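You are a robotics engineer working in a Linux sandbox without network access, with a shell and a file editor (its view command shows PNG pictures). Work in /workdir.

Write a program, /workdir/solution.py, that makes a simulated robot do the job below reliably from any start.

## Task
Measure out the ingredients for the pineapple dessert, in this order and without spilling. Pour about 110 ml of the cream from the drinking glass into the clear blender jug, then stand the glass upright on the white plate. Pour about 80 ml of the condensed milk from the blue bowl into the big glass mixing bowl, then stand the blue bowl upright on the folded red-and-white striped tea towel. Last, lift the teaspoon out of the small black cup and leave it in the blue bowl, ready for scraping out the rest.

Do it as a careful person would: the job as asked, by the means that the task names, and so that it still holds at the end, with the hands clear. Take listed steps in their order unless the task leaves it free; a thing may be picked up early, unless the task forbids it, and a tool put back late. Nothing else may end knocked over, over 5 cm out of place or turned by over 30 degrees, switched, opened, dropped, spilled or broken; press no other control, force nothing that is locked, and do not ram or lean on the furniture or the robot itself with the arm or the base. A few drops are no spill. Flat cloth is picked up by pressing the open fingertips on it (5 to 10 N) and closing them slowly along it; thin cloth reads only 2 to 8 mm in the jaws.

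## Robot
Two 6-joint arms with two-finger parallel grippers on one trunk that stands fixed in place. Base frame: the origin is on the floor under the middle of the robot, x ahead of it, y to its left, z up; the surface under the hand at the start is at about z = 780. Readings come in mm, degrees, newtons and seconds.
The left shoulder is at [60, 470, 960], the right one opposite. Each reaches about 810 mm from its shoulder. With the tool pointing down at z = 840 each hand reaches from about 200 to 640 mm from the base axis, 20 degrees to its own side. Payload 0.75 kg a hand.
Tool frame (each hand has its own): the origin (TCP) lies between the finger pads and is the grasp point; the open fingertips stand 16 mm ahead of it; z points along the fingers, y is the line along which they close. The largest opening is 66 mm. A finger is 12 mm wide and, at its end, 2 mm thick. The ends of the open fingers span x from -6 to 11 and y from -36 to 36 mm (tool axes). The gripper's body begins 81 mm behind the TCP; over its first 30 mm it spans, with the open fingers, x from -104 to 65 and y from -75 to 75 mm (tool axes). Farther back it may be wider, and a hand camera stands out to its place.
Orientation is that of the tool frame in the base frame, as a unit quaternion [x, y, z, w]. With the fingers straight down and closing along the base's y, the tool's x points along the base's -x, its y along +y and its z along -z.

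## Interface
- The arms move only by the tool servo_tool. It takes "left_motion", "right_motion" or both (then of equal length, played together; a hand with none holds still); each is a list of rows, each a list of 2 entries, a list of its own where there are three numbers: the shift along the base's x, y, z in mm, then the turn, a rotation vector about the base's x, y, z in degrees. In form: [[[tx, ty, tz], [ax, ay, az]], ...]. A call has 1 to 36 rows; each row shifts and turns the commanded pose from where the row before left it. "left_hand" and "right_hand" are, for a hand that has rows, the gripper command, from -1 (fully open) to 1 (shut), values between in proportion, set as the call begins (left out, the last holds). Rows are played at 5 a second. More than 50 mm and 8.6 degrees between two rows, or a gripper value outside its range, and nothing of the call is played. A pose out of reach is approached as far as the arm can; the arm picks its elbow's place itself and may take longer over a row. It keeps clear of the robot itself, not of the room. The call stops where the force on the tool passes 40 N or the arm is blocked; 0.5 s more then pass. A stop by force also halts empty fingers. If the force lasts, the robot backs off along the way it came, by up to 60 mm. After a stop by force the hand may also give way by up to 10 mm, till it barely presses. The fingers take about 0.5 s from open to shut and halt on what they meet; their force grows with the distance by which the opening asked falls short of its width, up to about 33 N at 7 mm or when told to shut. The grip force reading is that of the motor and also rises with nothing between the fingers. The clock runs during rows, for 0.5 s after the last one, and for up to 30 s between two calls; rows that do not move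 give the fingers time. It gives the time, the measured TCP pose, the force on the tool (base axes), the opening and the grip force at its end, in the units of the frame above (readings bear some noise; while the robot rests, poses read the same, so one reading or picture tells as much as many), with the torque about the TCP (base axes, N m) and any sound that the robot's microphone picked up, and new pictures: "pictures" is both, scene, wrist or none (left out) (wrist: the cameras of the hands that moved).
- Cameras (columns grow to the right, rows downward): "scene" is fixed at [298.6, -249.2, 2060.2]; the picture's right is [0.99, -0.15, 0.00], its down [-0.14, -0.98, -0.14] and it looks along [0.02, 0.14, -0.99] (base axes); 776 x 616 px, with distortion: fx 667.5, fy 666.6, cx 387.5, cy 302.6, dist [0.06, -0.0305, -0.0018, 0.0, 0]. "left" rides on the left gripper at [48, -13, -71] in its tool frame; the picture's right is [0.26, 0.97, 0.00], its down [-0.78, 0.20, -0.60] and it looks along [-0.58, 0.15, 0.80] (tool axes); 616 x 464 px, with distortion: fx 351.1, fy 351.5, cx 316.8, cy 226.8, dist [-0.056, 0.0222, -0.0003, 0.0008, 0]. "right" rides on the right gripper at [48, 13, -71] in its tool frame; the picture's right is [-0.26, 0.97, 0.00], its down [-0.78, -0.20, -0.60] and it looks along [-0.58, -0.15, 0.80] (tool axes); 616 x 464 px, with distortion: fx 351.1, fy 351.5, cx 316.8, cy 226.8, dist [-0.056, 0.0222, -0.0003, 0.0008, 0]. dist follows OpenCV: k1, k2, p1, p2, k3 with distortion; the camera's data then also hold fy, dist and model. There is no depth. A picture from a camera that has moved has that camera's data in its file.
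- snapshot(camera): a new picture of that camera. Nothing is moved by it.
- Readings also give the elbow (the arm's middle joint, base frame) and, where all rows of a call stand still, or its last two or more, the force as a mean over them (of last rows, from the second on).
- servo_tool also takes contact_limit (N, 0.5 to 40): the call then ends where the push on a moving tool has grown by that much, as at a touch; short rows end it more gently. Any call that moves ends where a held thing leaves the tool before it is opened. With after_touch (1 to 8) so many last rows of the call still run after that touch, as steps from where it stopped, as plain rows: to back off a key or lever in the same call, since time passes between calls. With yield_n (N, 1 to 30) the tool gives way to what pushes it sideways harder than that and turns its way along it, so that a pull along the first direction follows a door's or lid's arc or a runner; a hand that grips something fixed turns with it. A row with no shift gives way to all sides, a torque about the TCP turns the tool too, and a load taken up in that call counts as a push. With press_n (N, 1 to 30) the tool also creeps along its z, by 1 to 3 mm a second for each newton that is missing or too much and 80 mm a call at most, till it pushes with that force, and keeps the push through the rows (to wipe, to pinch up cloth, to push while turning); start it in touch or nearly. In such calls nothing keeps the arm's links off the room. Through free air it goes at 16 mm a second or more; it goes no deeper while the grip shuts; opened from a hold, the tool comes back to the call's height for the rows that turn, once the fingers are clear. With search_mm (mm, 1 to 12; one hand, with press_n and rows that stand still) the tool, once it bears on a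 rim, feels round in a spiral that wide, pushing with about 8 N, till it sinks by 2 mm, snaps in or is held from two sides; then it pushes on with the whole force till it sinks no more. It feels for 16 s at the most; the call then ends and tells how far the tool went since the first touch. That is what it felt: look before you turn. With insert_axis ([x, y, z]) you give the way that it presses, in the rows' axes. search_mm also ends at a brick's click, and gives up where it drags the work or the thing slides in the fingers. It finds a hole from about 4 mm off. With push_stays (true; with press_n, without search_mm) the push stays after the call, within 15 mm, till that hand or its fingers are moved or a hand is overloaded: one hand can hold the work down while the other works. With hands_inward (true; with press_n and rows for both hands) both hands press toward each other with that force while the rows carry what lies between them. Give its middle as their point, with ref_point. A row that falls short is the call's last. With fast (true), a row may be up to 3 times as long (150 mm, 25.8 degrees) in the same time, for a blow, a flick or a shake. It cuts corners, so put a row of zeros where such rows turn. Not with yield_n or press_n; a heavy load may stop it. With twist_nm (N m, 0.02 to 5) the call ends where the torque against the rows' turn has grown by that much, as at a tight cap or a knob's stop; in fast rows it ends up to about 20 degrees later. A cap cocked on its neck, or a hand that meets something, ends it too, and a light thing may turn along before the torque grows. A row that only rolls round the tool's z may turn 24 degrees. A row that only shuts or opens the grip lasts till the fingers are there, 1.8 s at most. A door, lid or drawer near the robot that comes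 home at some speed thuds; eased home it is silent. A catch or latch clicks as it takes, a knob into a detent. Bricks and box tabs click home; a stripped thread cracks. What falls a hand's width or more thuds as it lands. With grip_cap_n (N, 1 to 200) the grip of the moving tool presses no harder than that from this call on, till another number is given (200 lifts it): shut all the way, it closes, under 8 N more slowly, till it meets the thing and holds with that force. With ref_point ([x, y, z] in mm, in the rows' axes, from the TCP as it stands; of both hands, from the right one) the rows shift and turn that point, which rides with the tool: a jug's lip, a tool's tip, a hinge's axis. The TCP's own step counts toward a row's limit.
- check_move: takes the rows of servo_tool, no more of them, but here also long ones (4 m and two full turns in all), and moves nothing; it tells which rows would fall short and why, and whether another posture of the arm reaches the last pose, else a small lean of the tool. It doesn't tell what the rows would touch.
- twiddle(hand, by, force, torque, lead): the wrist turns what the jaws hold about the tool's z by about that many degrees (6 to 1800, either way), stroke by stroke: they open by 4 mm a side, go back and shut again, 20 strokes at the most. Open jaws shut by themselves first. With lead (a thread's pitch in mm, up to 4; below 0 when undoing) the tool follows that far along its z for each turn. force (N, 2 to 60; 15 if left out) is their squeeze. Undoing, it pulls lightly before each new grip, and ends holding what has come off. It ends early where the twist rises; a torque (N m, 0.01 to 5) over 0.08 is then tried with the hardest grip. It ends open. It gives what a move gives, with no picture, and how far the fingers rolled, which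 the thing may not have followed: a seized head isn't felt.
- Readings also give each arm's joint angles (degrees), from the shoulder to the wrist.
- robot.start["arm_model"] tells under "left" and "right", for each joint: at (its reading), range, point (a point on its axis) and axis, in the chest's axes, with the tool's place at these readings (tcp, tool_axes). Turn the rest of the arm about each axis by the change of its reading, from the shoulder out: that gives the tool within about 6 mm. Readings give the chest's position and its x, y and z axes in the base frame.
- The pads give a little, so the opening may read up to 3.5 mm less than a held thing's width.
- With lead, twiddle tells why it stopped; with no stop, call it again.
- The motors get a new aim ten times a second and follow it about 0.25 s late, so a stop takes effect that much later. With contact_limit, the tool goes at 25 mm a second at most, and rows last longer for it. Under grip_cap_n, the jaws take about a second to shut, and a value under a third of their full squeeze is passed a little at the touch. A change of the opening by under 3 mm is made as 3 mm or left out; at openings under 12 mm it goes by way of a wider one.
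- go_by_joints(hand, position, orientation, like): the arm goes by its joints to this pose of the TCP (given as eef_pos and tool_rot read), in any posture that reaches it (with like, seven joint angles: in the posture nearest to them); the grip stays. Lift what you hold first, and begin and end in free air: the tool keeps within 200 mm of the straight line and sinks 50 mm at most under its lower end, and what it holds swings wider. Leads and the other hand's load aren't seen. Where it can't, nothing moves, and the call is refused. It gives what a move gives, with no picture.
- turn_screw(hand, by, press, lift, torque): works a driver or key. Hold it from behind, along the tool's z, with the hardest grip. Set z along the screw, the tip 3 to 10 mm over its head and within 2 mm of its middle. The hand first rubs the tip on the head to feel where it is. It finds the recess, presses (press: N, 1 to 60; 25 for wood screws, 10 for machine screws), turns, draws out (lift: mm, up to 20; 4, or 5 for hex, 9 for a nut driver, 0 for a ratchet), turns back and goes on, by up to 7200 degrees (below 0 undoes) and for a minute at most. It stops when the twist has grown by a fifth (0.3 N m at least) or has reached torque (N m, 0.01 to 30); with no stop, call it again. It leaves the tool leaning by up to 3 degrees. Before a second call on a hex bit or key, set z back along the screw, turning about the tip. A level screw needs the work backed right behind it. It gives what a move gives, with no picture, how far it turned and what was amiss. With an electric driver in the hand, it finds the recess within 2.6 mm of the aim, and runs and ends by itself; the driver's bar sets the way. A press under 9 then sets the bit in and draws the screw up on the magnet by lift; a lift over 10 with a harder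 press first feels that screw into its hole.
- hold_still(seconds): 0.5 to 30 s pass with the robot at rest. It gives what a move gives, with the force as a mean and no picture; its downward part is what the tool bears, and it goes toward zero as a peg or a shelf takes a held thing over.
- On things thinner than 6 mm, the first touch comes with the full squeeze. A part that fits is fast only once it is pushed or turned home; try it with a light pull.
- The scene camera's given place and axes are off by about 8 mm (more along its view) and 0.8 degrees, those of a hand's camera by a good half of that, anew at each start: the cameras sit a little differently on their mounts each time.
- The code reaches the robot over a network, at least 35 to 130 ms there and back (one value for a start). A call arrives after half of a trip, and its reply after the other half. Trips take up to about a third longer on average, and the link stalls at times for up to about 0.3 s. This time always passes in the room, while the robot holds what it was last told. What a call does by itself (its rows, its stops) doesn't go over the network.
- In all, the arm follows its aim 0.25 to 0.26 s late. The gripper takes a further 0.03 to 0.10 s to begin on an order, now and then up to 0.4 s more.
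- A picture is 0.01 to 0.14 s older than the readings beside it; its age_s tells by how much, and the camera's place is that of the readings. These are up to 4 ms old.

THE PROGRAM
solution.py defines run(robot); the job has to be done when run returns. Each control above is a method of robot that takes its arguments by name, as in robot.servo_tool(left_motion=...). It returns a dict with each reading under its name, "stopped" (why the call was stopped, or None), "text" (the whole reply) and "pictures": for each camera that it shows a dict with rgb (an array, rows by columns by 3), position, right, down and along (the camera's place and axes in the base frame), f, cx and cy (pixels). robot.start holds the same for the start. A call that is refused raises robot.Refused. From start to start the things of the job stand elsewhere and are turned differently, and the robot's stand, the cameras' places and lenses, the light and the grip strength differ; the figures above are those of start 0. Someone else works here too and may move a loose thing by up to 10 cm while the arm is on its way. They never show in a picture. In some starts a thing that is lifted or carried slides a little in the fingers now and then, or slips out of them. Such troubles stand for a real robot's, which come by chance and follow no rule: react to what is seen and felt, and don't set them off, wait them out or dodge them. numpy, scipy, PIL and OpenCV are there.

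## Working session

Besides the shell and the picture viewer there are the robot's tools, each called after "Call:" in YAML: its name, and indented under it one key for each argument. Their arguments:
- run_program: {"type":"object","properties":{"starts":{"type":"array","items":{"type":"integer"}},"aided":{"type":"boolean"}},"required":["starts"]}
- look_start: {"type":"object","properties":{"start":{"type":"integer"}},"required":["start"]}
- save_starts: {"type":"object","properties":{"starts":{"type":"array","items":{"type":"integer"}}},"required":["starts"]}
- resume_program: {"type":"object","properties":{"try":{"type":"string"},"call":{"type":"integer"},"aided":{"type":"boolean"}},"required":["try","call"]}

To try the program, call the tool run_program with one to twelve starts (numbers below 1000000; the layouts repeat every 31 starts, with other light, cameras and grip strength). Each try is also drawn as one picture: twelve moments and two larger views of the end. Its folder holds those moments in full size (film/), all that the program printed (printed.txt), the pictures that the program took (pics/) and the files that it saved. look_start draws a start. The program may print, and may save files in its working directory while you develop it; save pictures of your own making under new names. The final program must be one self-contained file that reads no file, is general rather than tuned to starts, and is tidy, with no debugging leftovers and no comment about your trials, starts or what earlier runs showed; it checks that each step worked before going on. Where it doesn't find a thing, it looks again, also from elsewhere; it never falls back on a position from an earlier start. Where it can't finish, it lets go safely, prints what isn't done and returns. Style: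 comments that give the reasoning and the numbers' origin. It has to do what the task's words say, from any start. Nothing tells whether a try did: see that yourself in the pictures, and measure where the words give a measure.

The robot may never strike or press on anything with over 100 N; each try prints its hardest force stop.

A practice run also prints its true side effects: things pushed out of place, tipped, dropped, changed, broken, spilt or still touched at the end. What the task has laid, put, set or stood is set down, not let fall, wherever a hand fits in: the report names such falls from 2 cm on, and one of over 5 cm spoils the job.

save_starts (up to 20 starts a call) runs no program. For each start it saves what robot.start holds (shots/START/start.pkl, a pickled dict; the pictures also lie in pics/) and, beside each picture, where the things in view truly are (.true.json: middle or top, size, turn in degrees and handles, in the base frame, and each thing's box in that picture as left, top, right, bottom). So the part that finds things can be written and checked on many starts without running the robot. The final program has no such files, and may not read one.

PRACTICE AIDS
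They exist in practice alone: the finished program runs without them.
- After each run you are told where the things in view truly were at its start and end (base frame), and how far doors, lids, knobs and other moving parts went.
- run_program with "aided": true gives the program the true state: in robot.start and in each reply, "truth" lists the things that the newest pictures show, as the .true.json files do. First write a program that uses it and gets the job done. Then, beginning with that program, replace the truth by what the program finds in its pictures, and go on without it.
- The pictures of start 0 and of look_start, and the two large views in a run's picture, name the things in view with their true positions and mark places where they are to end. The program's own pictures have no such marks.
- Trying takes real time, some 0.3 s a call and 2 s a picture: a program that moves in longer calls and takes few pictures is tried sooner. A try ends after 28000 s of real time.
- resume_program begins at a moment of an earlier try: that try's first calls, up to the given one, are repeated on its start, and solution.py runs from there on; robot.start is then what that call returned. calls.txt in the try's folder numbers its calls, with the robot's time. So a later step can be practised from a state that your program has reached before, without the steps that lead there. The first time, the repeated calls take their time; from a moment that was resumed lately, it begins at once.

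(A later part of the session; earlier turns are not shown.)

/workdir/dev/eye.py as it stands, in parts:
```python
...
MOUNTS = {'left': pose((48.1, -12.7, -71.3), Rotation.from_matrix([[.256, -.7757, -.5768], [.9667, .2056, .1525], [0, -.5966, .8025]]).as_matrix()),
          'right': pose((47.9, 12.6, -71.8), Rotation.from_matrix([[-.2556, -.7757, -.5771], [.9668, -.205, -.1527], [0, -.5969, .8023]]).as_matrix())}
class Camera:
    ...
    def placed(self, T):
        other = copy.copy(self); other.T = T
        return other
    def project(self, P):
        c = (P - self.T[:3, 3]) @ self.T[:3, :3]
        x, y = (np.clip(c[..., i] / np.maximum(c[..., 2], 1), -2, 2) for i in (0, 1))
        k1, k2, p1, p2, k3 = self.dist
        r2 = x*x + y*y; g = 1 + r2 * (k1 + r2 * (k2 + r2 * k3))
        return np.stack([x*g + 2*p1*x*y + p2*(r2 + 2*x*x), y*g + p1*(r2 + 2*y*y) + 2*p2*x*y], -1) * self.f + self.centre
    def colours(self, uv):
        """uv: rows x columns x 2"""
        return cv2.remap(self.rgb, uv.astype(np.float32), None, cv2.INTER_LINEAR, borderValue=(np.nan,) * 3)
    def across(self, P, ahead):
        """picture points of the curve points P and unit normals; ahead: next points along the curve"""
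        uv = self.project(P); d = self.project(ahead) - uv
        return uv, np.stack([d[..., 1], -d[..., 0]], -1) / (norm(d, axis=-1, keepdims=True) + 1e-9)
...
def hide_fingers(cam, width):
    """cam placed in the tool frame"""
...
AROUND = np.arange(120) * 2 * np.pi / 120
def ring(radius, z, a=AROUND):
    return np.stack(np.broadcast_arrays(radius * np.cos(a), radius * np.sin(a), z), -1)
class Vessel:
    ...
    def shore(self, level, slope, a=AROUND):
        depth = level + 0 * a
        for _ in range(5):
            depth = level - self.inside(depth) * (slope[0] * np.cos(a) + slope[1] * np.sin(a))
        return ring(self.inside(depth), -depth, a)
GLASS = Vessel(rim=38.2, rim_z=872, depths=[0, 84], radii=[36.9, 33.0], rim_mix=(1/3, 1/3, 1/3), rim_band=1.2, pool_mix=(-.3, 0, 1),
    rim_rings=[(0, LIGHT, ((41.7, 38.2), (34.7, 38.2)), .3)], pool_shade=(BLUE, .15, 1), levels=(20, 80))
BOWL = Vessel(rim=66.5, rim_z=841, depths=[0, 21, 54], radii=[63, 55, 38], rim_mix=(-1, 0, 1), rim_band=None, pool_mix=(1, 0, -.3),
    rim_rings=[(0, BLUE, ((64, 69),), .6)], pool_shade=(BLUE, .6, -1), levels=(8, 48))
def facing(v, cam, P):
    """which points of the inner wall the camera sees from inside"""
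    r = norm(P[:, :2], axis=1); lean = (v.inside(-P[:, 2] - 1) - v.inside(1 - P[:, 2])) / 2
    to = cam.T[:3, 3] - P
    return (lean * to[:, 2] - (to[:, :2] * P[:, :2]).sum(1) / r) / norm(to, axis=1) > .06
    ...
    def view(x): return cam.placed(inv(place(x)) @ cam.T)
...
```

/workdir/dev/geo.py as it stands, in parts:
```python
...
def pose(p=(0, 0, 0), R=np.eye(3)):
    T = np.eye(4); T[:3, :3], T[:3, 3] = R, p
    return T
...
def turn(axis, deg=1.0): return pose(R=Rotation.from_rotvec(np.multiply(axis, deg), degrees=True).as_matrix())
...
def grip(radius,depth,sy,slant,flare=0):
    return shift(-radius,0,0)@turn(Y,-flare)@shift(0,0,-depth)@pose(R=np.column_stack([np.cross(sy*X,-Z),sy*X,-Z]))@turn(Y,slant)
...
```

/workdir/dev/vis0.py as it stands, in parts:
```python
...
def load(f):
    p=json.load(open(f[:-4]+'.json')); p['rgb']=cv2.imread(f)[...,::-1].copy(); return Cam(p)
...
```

View /workdir/dev/s3.jpg

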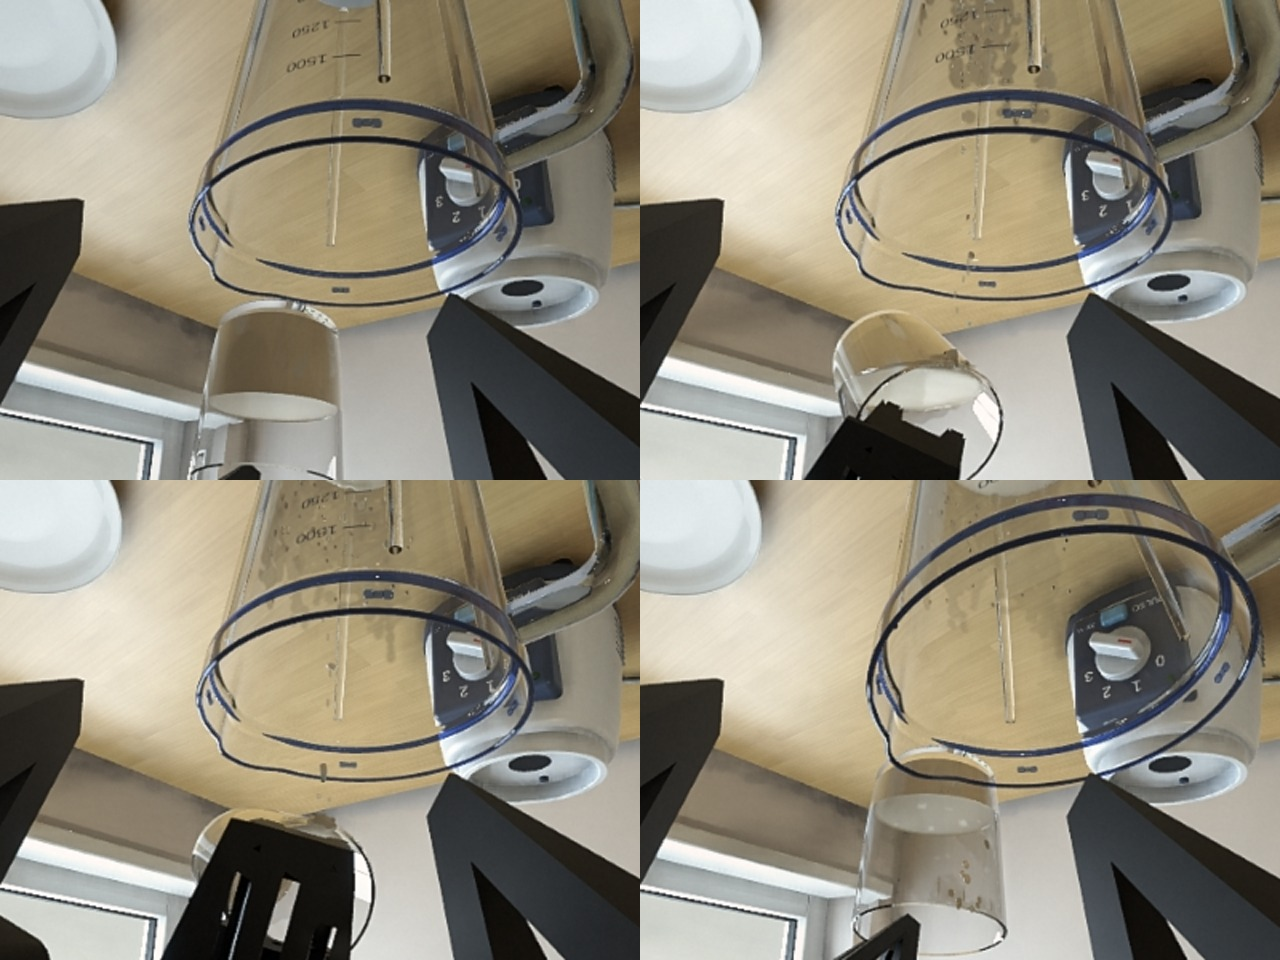

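```bash
cd /workdir/dev; cat > t4.py <<'E'
from eye import *
np.set_printoptions(precision=2)
d=pickle.load(open(f'../shots/1/start.pkl','rb'))
def crlb(v,side,G,w,level,tilt_sd):
    cam=Camera(d['pictures'][side]).placed(MOUNTS[side]); hide_fingers(cam,w); V=inv(G)
    place=lambda x:V@pose(x[:3])@turn([x[3],x[4],0]); view=lambda x:cam.placed(inv(place(x))@cam.T)
    curves=lambda x,a=AROUND:[ring(v.rim,0,a),v.shore(x[5],x[6:8]/57.3,a)]
    x=np.r_[np.zeros(5),level,0,0]; e=view(x); S=[]
    for k,(P,Q) in enumerate(zip(curves(x),curves(x,AROUND+.01))):
        uv,n=e.across(P,Q); ok=np.isfinite(e.colours(uv[:,None]+n[:,None]*np.array([-5,0,5])[:,None]).sum((1,2)))
        if k or v is BOWL: ok&=facing(v,e,P+[0,0,-2*(1-k)])
        S.append((uv,n,ok))
    def f(x):
        u=place(x)[:3,:3].T@V[:3,2]
        return np.concatenate([((view(x).project(P)-uv)*n).sum(1)[ok] for P,(uv,n,ok) in zip(curves(x),S)]+[u[:2]/u[2]*57.3+x[6:8]])
    J=np.array([(f(x+1e-3*i)-f(x))/1e-3 for i in np.eye(8)]).T
    C=[]
    for (uv,n,ok),s in zip(S,(.3 if v is GLASS else .15,.15)):
        a=AROUND[ok]; D=np.abs(np.angle(np.exp(1j*(a[:,None]-a)))); C.append(s*s*np.exp(-D**2/2/.5**2)+.2**2*np.eye(len(a)))
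    from scipy.linalg import block_diag
    C=block_diag(*C,np.eye(2)*tilt_sd**2); sd=np.sqrt(np.diag(inv(J.T@inv(C)@J)))
    return '%d/%d lev %.2f ax %.1f %.1f'%(S[0][2].sum()*3,S[1][2].sum()*3,sd[5],sd[3],sd[4])
for sy in(-1,1):
    for slant in(15,25,35):
        G=turn(Y,-6)@grip(38.2,8,sy,slant,0)
        print('glass',sy,slant,[crlb(GLASS,'right',G,6,l,t) for l in(40,68) for t in(.5,2)])
for sy in(-1,1):
    for slant in(25,35,42):
        G=turn(Y,-2)@grip(64,12,sy,slant,20)
        print('bowl',sy,slant,[crlb(BOWL,'left',G,3.5,l,t) for l in(21,31) for t in(.5,2)])
E
python3 t4.py
```

```text
glass -1 15 ['177/123 lev 0.21 ax 0.1 0.1', '177/123 lev 0.29 ax 0.1 0.1', '177/129 lev 0.20 ax 0.1 0.1', '177/129 lev 0.28 ax 0.1 0.1']
glass -1 25 ['162/120 lev 0.24 ax 0.2 0.1', '162/120 lev 0.38 ax 0.2 0.1', '162/126 lev 0.23 ax 0.1 0.1', '162/126 lev 0.37 ax 0.1 0.1']
glass -1 35 ['165/123 lev 0.27 ax 0.2 0.3', '165/123 lev 0.39 ax 0.2 0.3', '165/108 lev 0.27 ax 0.1 0.1', '165/108 lev 0.61 ax 0.1 0.1']
glass 1 15 ['78/126 lev 0.30 ax 0.2 0.3', '78/126 lev 0.45 ax 0.2 0.3', '78/144 lev 0.39 ax 0.1 0.2', '78/144 lev 0.63 ax 0.1 0.3']
glass 1 25 ['93/156 lev 0.26 ax 0.2 0.2', '93/156 lev 0.44 ax 0.3 0.3', '93/153 lev 0.36 ax 0.1 0.2', '93/153 lev 0.76 ax 0.3 0.2']
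glass 1 35 ['111/153 lev 0.23 ax 0.3 0.2', '111/153 lev 0.37 ax 0.5 0.3', '111/141 lev 0.36 ax 0.2 0.2', '111/141 lev 0.75 ax 0.4 0.3']
bowl -1 25 ['39/141 lev 0.13 ax 0.9 0.5', '39/141 lev 0.13 ax 0.9 0.5', '39/198 lev 0.12 ax 0.7 0.3', '39/198 lev 0.12 ax 0.7 0.3']
bowl -1 35 ['42/195 lev 0.16 ax 0.7 0.6', '42/195 lev 0.16 ax 0.7 0.7', '42/186 lev 0.09 ax 0.7 0.4', '42/186 lev 0.10 ax 0.7 0.4']
bowl -1 42 ['48/174 lev 0.19 ax 0.4 0.6', '48/174 lev 0.19 ax 0.4 0.6', '48/177 lev 0.10 ax 0.5 0.4', '48/177 lev 0.10 ax 0.5 0.4']
bowl 1 25 ['72/150 lev 0.12 ax 0.1 0.2', '72/150 lev 0.12 ax 0.1 0.2', '72/159 lev 0.13 ax 0.1 0.1', '72/159 lev 0.14 ax 0.1 0.1']
bowl 1 35 ['150/150 lev 0.12 ax 0.1 0.2', '150/150 lev 0.12 ax 0.1 0.2', '150/156 lev 0.14 ax 0.1 0.1', '150/156 lev 0.14 ax 0.1 0.1']
bowl 1 42 ['153/150 lev 0.12 ax 0.1 0.2', '153/150 lev 0.12 ax 0.1 0.2', '153/147 lev 0.15 ax 0.1 0.1', '153/147 lev 0.16 ax 0.1 0.1']
```

```bash
cd /workdir/dev; df -h /workdir | tail -1; mkdir -p src; cat > src/a_geo.py <<'E'
import copy
from dataclasses import dataclass

import cv2
import numpy as np
from numpy.linalg import inv, norm
from scipy import ndimage
from scipy.optimize import least_squares
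from scipy.spatial.transform import Rotation

X, Y, Z = np.eye(3)
DEG = 180 / np.pi
TABLE = 780.0


class Trouble(Exception):
    """A step did not work out."""


class Dropped(Trouble):
    """What the hand held has left the fingers."""


def pose(p=(0, 0, 0), R=np.eye(3)):
    T = np.eye(4)
    T[:3, :3], T[:3, 3] = R, p
    return T


def turn(axis, degrees=1.0):
    return pose(R=cv2.Rodrigues(np.multiply(axis, degrees / DEG))[0])


def rotvec(T):
    return Rotation.from_matrix(T[:3, :3]).as_rotvec(degrees=True)


def apply(T, points):
    return np.asarray(points, float) @ T[:3, :3].T + T[:3, 3]


def unit(v):
    return v / max(norm(v), 1e-9)


def angle(a, b):
    return np.arctan2(norm(np.cross(a, b)), np.dot(a, b)) * DEG


def turn_onto(a, b):
    return turn(unit(np.cross(a, b)), angle(a, b))


def heading(degrees):
    return turn(Z, degrees)[:3, 0]


def step_between(A, B):
    """Shift and turn from pose A to pose B, in the base's axes."""
    return B[:3, 3] - A[:3, 3], rotvec(B @ inv(A))


def stepped(T, shift, rotation):
    return pose(T[:3, 3] + shift, (turn(rotation) @ T)[:3, :3])


def eased(n):
    """n fractions up to 1 that start and end slowly."""
    return (1 - np.cos(np.arange(1, n + 1) * np.pi / n)) / 2


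def line(A, B, pace):
    """Poses from A to B; at most pace mm and pace / 5 degrees from one to the next."""
    shift, rotation = step_between(A, B)
    n = int(np.pi / 2 * max(norm(shift), 5 * norm(rotation)) / pace) + 1
    return [stepped(A, shift * s, rotation * s) for s in eased(n)]


UPPER, FORE, WRIST, CRANK = 305.9, 300.0, 200.0, 11.31
JOINT_LOW = np.array([-175, -104, 20, -175, 15, -175])
JOINT_HIGH = np.array([175, 70, 178, 175, 126, 175])
SHOULDERS = {"left": np.array([60, 470, 960]), "right": np.array([60, -470, 960])}


def joints(side, T):
    w = T[:3, 3] - WRIST * T[:3, 2] - SHOULDERS[side]
    d = np.clip(norm(w), 50, UPPER + FORE - 0.01)
    base, rise = np.arctan2([w[1], w[2]], [w[0], norm(w[:2])]) * DEG
    a, b = (np.arccos((near**2 + d**2 - far**2) / (2 * near * d)) * DEG for near, far in ((UPPER, FORE), (FORE, UPPER)))
    x, y, z = ((turn(Z, base) @ turn(Y, b - rise))[:3, :3].T @ T[:3, :3]).T
    wrist = np.array([np.arctan2(z[1], -z[2]), np.arccos(np.clip(z[0], -1, 1)), np.arctan2(y[0], -x[0])]) * DEG
    return np.r_[base, 90 - rise - a - CRANK, a + b + CRANK, wrist]


def elbow_at(side, q):
    return SHOULDERS[side] + UPPER * (turn(Z, q[0]) @ turn(Y, q[1] + CRANK))[:3, 2]


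def tool_at(side, q):
    forearm = turn(Z, q[0]) @ turn(Y, q[1] + q[2] - 90)
    z, y, x = (forearm @ turn(X, q[3]) @ turn(Y, q[4]) @ turn(X, q[5]))[:3, :3].T
    return pose(elbow_at(side, q) + FORE * forearm[:3, 0] + WRIST * z, np.column_stack([-x, y, z]))


def swing(side, A, B):
    """Poses from A to B with all joints turning evenly."""
    a, b = joints(side, A), joints(side, B)
    n = int(max(np.abs(b - a).sum() / 6, norm(B[:3, 3] - A[:3, 3]) / 25)) + 1
    return [tool_at(side, a + (b - a) * (i + 1) / n) for i in range(n)]


def hand_balls(width):
    fingers = [(0, s * (width / 2 + y), z, r) for s in (1, -1) for y, z, r in ((2, 10, 7), (7, -12, 14), (16, -45, 26))]
    rail = [(0, y, -103, 30) for y in (-52, -25, 0, 25, 52)]
    return np.array(fingers + rail + [(-48, 0, -108, 30), (-82, 0, -108, 30), (48, 0, -88, 22), (0, 0, -150, 40), (0, 0, -200, 42)])


def gap(points, radii, obstacles):
    x, y, radius, foot, top = np.array(obstacles, float).T[..., None]
    beside = np.maximum(np.hypot(points[:, 0] - x, points[:, 1] - y) - radius, 0)
    above = np.maximum(np.maximum(points[:, 2] - top, foot - points[:, 2]), 0)
    return (np.hypot(beside, above) - radii).min()


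def merit(side, poses, obstacles, width, load=None):
    """Least of: gap to the obstacles (mm) and room in the joints (degrees) along the tool poses."""
    balls = hand_balls(width)
    if load is not None:
        balls = np.vstack([balls, np.column_stack([load, np.zeros(len(load))])])
    q = np.array([joints(side, T) for T in poses])
    room = np.minimum(q - JOINT_LOW, JOINT_HIGH - q).min()
    if len(q) > 1 and np.abs(np.diff(q, axis=0)).max() > 150:
        room = -100
    points = [np.vstack([apply(T, balls[:, :3]), np.linspace(apply(T, -WRIST * Z), elbow_at(side, k), 4)[1:]]) for T, k in zip(poses, q)]
    clear = gap(np.vstack(points), np.tile(np.r_[balls[:, 3], 45, 45, 45], len(q)), obstacles)
    return min(clear, 1.5 * room) + 0.1 * min(clear, 45) + 0.1 * min(room, 35)
E
python3 - <<'E'
exec(open('/workdir/dev/src/a_geo.py').read())
import sys; sys.path.insert(0,'/workdir/dev'); import geo
rng=np.random.default_rng(0)
for i in range(4):
    q=rng.uniform([-60,-20,40,-100,20,-170],[60,50,140,100,110,170]); T=tool_at('right',q); print(np.abs(joints('right',T)-q).max(),np.abs(geo.joints('right',T)-q).max())
E
```

```text
/dev/vda        252G  1.7G   80G   3% /
9.237055564881302e-14 9.237055564881302e-14
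2.842170943040401e-14 2.842170943040401e-14
1.7763568394002505e-14 1.4210854715202004e-14
1.4210854715202004e-14 2.1316282072803006e-14
```

```bash
cd /workdir/dev; cat > src/b_eye.py <<'E'


def mount_of(side):
    s = 1 if side == "right" else -1
    axes = [[-0.256 * s, -0.7757, -0.577], [0.9667, -0.2053 * s, -0.1526 * s], [0, -0.5967, 0.8024]]
    return pose((48, 12.7 * s, -71.5), Rotation.from_matrix(axes).as_matrix())


class Camera:
    """A picture with the pose T that it was taken from. Hidden pixels are NaN."""

    def __init__(self, picture):
        self.rgb = picture["rgb"].astype(np.float32)
        axes = np.column_stack([picture[k] for k in ("right", "down", "along")])
        self.T = pose(picture["position"], Rotation.from_matrix(axes).as_matrix())
        self.f = np.array([picture["f"], picture.get("fy", picture["f"])])
        self.centre = np.array([picture["cx"], picture["cy"]])
        self.dist = picture.get("dist", np.zeros(5))

    def placed(self, T):
        other = copy.copy(self)
        other.T = T
        return other

    def seen_from(self, frame):
        return self.placed(inv(frame) @ self.T)

    def project(self, points):
        c = (points - self.T[:3, 3]) @ self.T[:3, :3]
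        x, y = (np.clip(c[..., i] / np.maximum(c[..., 2], 1), -2, 2) for i in (0, 1))
        k1, k2, p1, p2, k3 = self.dist
        r2 = x * x + y * y
        g = 1 + r2 * (k1 + r2 * (k2 + r2 * k3))
        u = x * g + 2 * p1 * x * y + p2 * (r2 + 2 * x * x)
        v = y * g + 2 * p2 * x * y + p1 * (r2 + 2 * y * y)
        return np.stack([u, v], -1) * self.f + self.centre

    def across(self, points, ahead):
        """Pixels of a curve's points and its normals there; ahead: points a little farther along."""
        uv = self.project(points)
        d = self.project(ahead) - uv
        return uv, np.stack([d[..., 1], -d[..., 0]], -1) / (norm(d, axis=-1, keepdims=True) + 1e-9)

    def colours(self, uv):
        return cv2.remap(self.rgb, uv.astype(np.float32), None, cv2.INTER_LINEAR, borderValue=(np.nan,) * 3)

    def hide(self, outlines):
        mask = np.zeros(self.rgb.shape[:2], np.uint8)
        for uv in outlines:
            cv2.fillConvexPoly(mask, cv2.convexHull(uv.astype(np.int32)), 1)
        self.rgb = np.where(cv2.dilate(mask, np.ones((7, 7)))[..., None], np.float32("nan"), self.rgb)


GREY = (1 / 3, 1 / 3, 1 / 3)


def find_edges(camera, uv, normals, span, mix, band=None):
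    t = np.arange(-span - 14, span + 14.1, 0.25)
    profile = camera.colours(uv[:, None] + normals[:, None] * t[:, None])
    if band:
        response = 8 * band * ndimage.gaussian_filter1d(profile @ mix, 4 * band, order=2, truncate=3)
    else:
        slope = 4 * ndimage.gaussian_filter1d(profile, 4, axis=1, order=1, truncate=3)
        response = norm(slope, axis=2) if mix is None else -slope @ mix
    response = np.nan_to_num(response, nan=-1e3)
    near = np.flatnonzero(np.abs(t) <= span)
    best = near[response[:, near].argmax(1)]
    a, b, c = (response[np.arange(len(uv)), best + k] for k in (-1, 0, 1))
    peak = (b > a) & (b >= c) & (np.minimum(a, c) > -1e3)
    at = t[best] + peak * 0.125 * (a - c) / np.minimum(a - 2 * b + c, -1e-6)
    return uv + normals * at[:, None], peak * b


FINGER = np.array([[14.0, 12.5, -11.6], [8.6, 0.2, 15.8], [-1.4, -0.2, 14.9], [-14.6, 3.4, -21.6]])


def on_fingers(points, width):
    return [((points + [0, width / 2, 0]) * [1, s, 1])[::s] for s in (1, -1)]


def fit_mount(side, camera, width):
    edges = [(a, b, n) for c in on_fingers(FINGER, width) for a, b, n in zip(c, c[1:], (14, 4, 14))]
    P = np.vstack([np.linspace(a, b, n + 2)[1:-1] for a, b, n in edges])
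    ahead = P + np.vstack([np.tile((b - a) / 100, (n, 1)) for a, b, n in edges])
    nominal = mount_of(side)

    def mounted(x):
        return camera.placed(pose(x[:3]) @ nominal @ turn(x[3:]))

    shifts = np.mgrid[-12:13, -12:13, -12:13].reshape(3, -1).T
    uv, normals = camera.placed(nominal).across(P - shifts[:, None], ahead - shifts[:, None])
    outer, inner = (np.log(camera.colours(uv + s * normals).sum(-1) + 30) for s in (-3, 3))
    x = np.r_[shifts[np.nan_to_num(np.clip(outer - inner, -0.6, 0.6)).mean(1).argmax()], 0.0, 0, 0]
    for span in (5, 2):
        uv, normals = mounted(x).across(P, ahead)
        found, strength = find_edges(camera, uv, normals, span, GREY)
        weights = normals * (strength > 2)[:, None] / 0.3
        x = least_squares(
            lambda x: np.r_[((mounted(x).project(P) - found) * weights).sum(1), x[:3] / 5, x[3:] / 0.4], x, loss="soft_l1"
        ).x
    return mounted(x).T


AROUND = np.arange(120) * 2 * np.pi / 120


def ring(radius, z=0.0, a=AROUND):
    return np.stack(np.broadcast_arrays(radius * np.cos(a), radius * np.sin(a), z), -1)


def finger_outlines(camera, width):
    wedge = np.vstack([FINGER, 2 * FINGER[0] - FINGER[1], 1.8 * FINGER[3] - 0.8 * FINGER[2]])
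    root = np.vstack([ring(28, y, AROUND[::5])[:, [0, 2, 1]] + [-2, 0, -51] for y in (11, 28)])
    roots = [camera.project(P) for P in on_fingers(root, width)]
    return [camera.project(P) for P in on_fingers(wedge, width)] + [np.vstack([uv, uv + [0, 500]]) for uv in roots]


LIGHT, BLUE, RED = range(3)


def shades(rgb):
    r, g, b = np.moveaxis(np.log(rgb + 8), -1, 0)
    return np.log(rgb.mean(-1) + 8), b - r, r - g


def match(camera, pattern, centre, reach, step, in_view):
    pad = int(max(max(sum(pairs, ())) for _, _, pairs, _ in pattern) / step) + 2
    nx, ny = np.ceil(np.broadcast_to(reach, 2) / step).astype(int)
    grid = centre + step * np.moveaxis(np.mgrid[-nx - pad : nx + pad + 1, -ny - pad : ny + pad + 1, :1], 0, -1)[:, :, 0]
    plans = {z: shades(camera.colours(camera.project(grid + z * Z))) for z in {term[0] for term in pattern}}

    def shifted(plan, dx, dy):
        move = np.array([[1, 0, pad + dy / step], [0, 1, pad + dx / step]])
        return cv2.warpAffine(plan, move, (2 * ny + 1, 2 * nx + 1), flags=cv2.INTER_LINEAR | cv2.WARP_INVERSE_MAP)

    spokes = ring(1, a=AROUND[::3])[:, :2]
    votes = cast = 0
    for z, shade, pairs, full in pattern:
        for spoke in spokes:
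            at = {r: shifted(plans[z][shade], *(r * spoke)) for r in set(sum(pairs, ()))}
            vote = np.clip(np.min([at[more] - at[less] for more, less in pairs], 0) / full, -1, 1)
            votes, cast = votes + np.nan_to_num(vote), cast + np.isfinite(vote)
    score = votes / np.maximum(cast, in_view * len(spokes) * len(pattern))
    best = np.unravel_index(score.argmax(), score.shape)
    blobs = ndimage.label(score >= score[best] - 0.06)[0]
    return grid[pad:-pad, pad:-pad][blobs == blobs[best]].mean(0), score[best]


@dataclass
class Thing:
    name: str
    top: float
    pattern: list
    solids: list


GLASS = Thing("drinking glass", 872, [(0, LIGHT, ((43, 38.3), (33.5, 38.3)), 0.06), (-42, BLUE, ((27, 42),), 0.12), (-42, LIGHT, ((27, 42),), 0.15)], [(40, 780, 872)])
JUG = Thing("blender jug", 1001, [(0, LIGHT, ((80, 73.5),), 0.25), (0, BLUE, ((73.5, 80),), 0.15), (-209, BLUE, ((39, 53),), 0.25)], [(62, 780, 880), (78, 880, 1001)])
PLATE = Thing("white plate", 800, [(0, BLUE, ((94, 105),), 0.3), (0, LIGHT, ((94, 105),), 0.2), (0, BLUE, ((70, 110),), 0.3)], [(100, 780, 800)])
BOWL = Thing("blue bowl", 841, [(0, BLUE, ((62, 72),), 0.8), (0, BLUE, ((62, 35),), 0.8)], [(67, 780, 841)])
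MIXING_BOWL = Thing("mixing bowl", 881, [(0, LIGHT, ((120, 112),), 0.08), (-98, LIGHT, ((38, 50),), 0.06), (-98, LIGHT, ((68, 56),), 0.04)], [(95, 780, 830), (115, 830, 881)])
TOWEL = Thing("tea towel", 798, [(0, RED, ((r, 122),), 0.5) for r in (30, 55, 76)], [(105, 780, 799)])
CUP = Thing("black cup", 836, [(0, LIGHT, ((41, 29),), 0.6), (0, LIGHT, ((41, 15),), 0.6), (0, RED, ((41, 25),), 0.15)], [(35, 780, 836)])
THINGS = [GLASS, JUG, PLATE, BOWL, MIXING_BOWL, TOWEL, CUP]


def jug_handle(camera, axis):
    a = AROUND[:, None]

    def light(radius, z, aside=0):
        return shades(camera.colours(camera.project(axis + ring(np.array(radius), z, a + aside / DEG))))[LIGHT]

    radii = np.arange(100, 121, 2)
    spot = np.minimum(light(radii, -14, -9), light(radii, -14, 9)) - light(radii, -14)
    radii = np.arange(80, 88)
    spout = np.minimum(light(radii + 5, 0, 180), np.minimum(light(radii, 0, 160), light(radii, 0, 200))) - light(radii, 0, 180)
    score = sum(np.nan_to_num(np.clip(cue, 0, 0.6)).max(1) for cue in (spot, spout))
    return AROUND[ndimage.gaussian_filter1d(score, 1, mode="wrap").argmax()] * DEG
E
cat > t5.py <<'E'
exec(open('src/a_geo.py').read()+open('src/b_eye.py').read())
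import pickle,json,time
np.set_printoptions(precision=2,suppress=True,linewidth=200)
names={'drinking glass':'drinking glass','blender jug':'blender jug','white plate':'side plate','blue bowl':'blue bowl','mixing bowl':'glass mixing bowl','tea towel':'folded tea towel','black cup':'teaspoon'}
out={t.name:[] for t in THINGS}; H=[]
for s in range(40):
    d=pickle.load(open(f'../shots/{s}/start.pkl','rb')); c=Camera(d['pictures']['scene'])
    T={x['name']:x for x in json.load(open(f'../shots/{s}/pics/000_scene.true.json'))['things']}; t0=time.time()
    for th in THINGS:
        t=np.array(T[names[th.name]]['centre'][:2])
        if th is CUP: t=t-[-6,29]
        if th is JUG: t=t+20*heading(T['blender jug']['yaw'])[:2]
        p,sc=match(c,th.pattern,np.array([460,-60,th.top]),(280,560),2.,.8); out[th.name].append([s,*(p[:2]-t),sc])
        if th is JUG: H.append((jug_handle(c,p)-T['blender jug']['yaw'])%360-180)
print(time.time()-t0,np.round(H))
b=np.array(out['blue bowl'])
for k,v in out.items():
    v=np.array(v); e=v[:,1:3]-b[:,1:3]; print(k,e.mean(0),e.std(0),np.abs(e).max(0),np.percentile(v[:,3],[0,10,50]),v[np.hypot(*e.T)>15])
E
python3 t5.py
```

```text
0.8485667705535889 [169.   3.   0.   0.   1.  -1.   0.   3.   0.   0.   0.   0.   3.   0.   0.   0.   0.   0.   1.   3.   0.   0.   3.   3.   0. 117.   3.   1.   0.   0.  -3.   1.   0.   0.   0.   1.  -1.   0.   0.
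   0.]
drinking glass [0.38 1.91] [3.52 3.89] [ 9.5 11. ] [0.82 0.85 0.91] []
blender jug [0.48 1.33] [2.7  2.37] [6.95 6.6 ] [0.58 0.73 0.79] []
white plate [0.62 1.03] [3.34 4.74] [ 7.52 12.17] [0.64 0.88 0.98] []
blue bowl [0. 0.] [0. 0.] [0. 0.] [0.85 0.95 1.  ] []
mixing bowl [0.94 0.66] [2.38 2.72] [5.67 7.29] [0.71 0.81 0.94] []
tea towel [-2.35 -0.05] [2.31 1.29] [8.39 2.94] [0.66 0.67 0.69] []
black cup [0.67 0.73] [2.61 2.45] [7.53 6.35] [0.79 0.82 0.88] []
```

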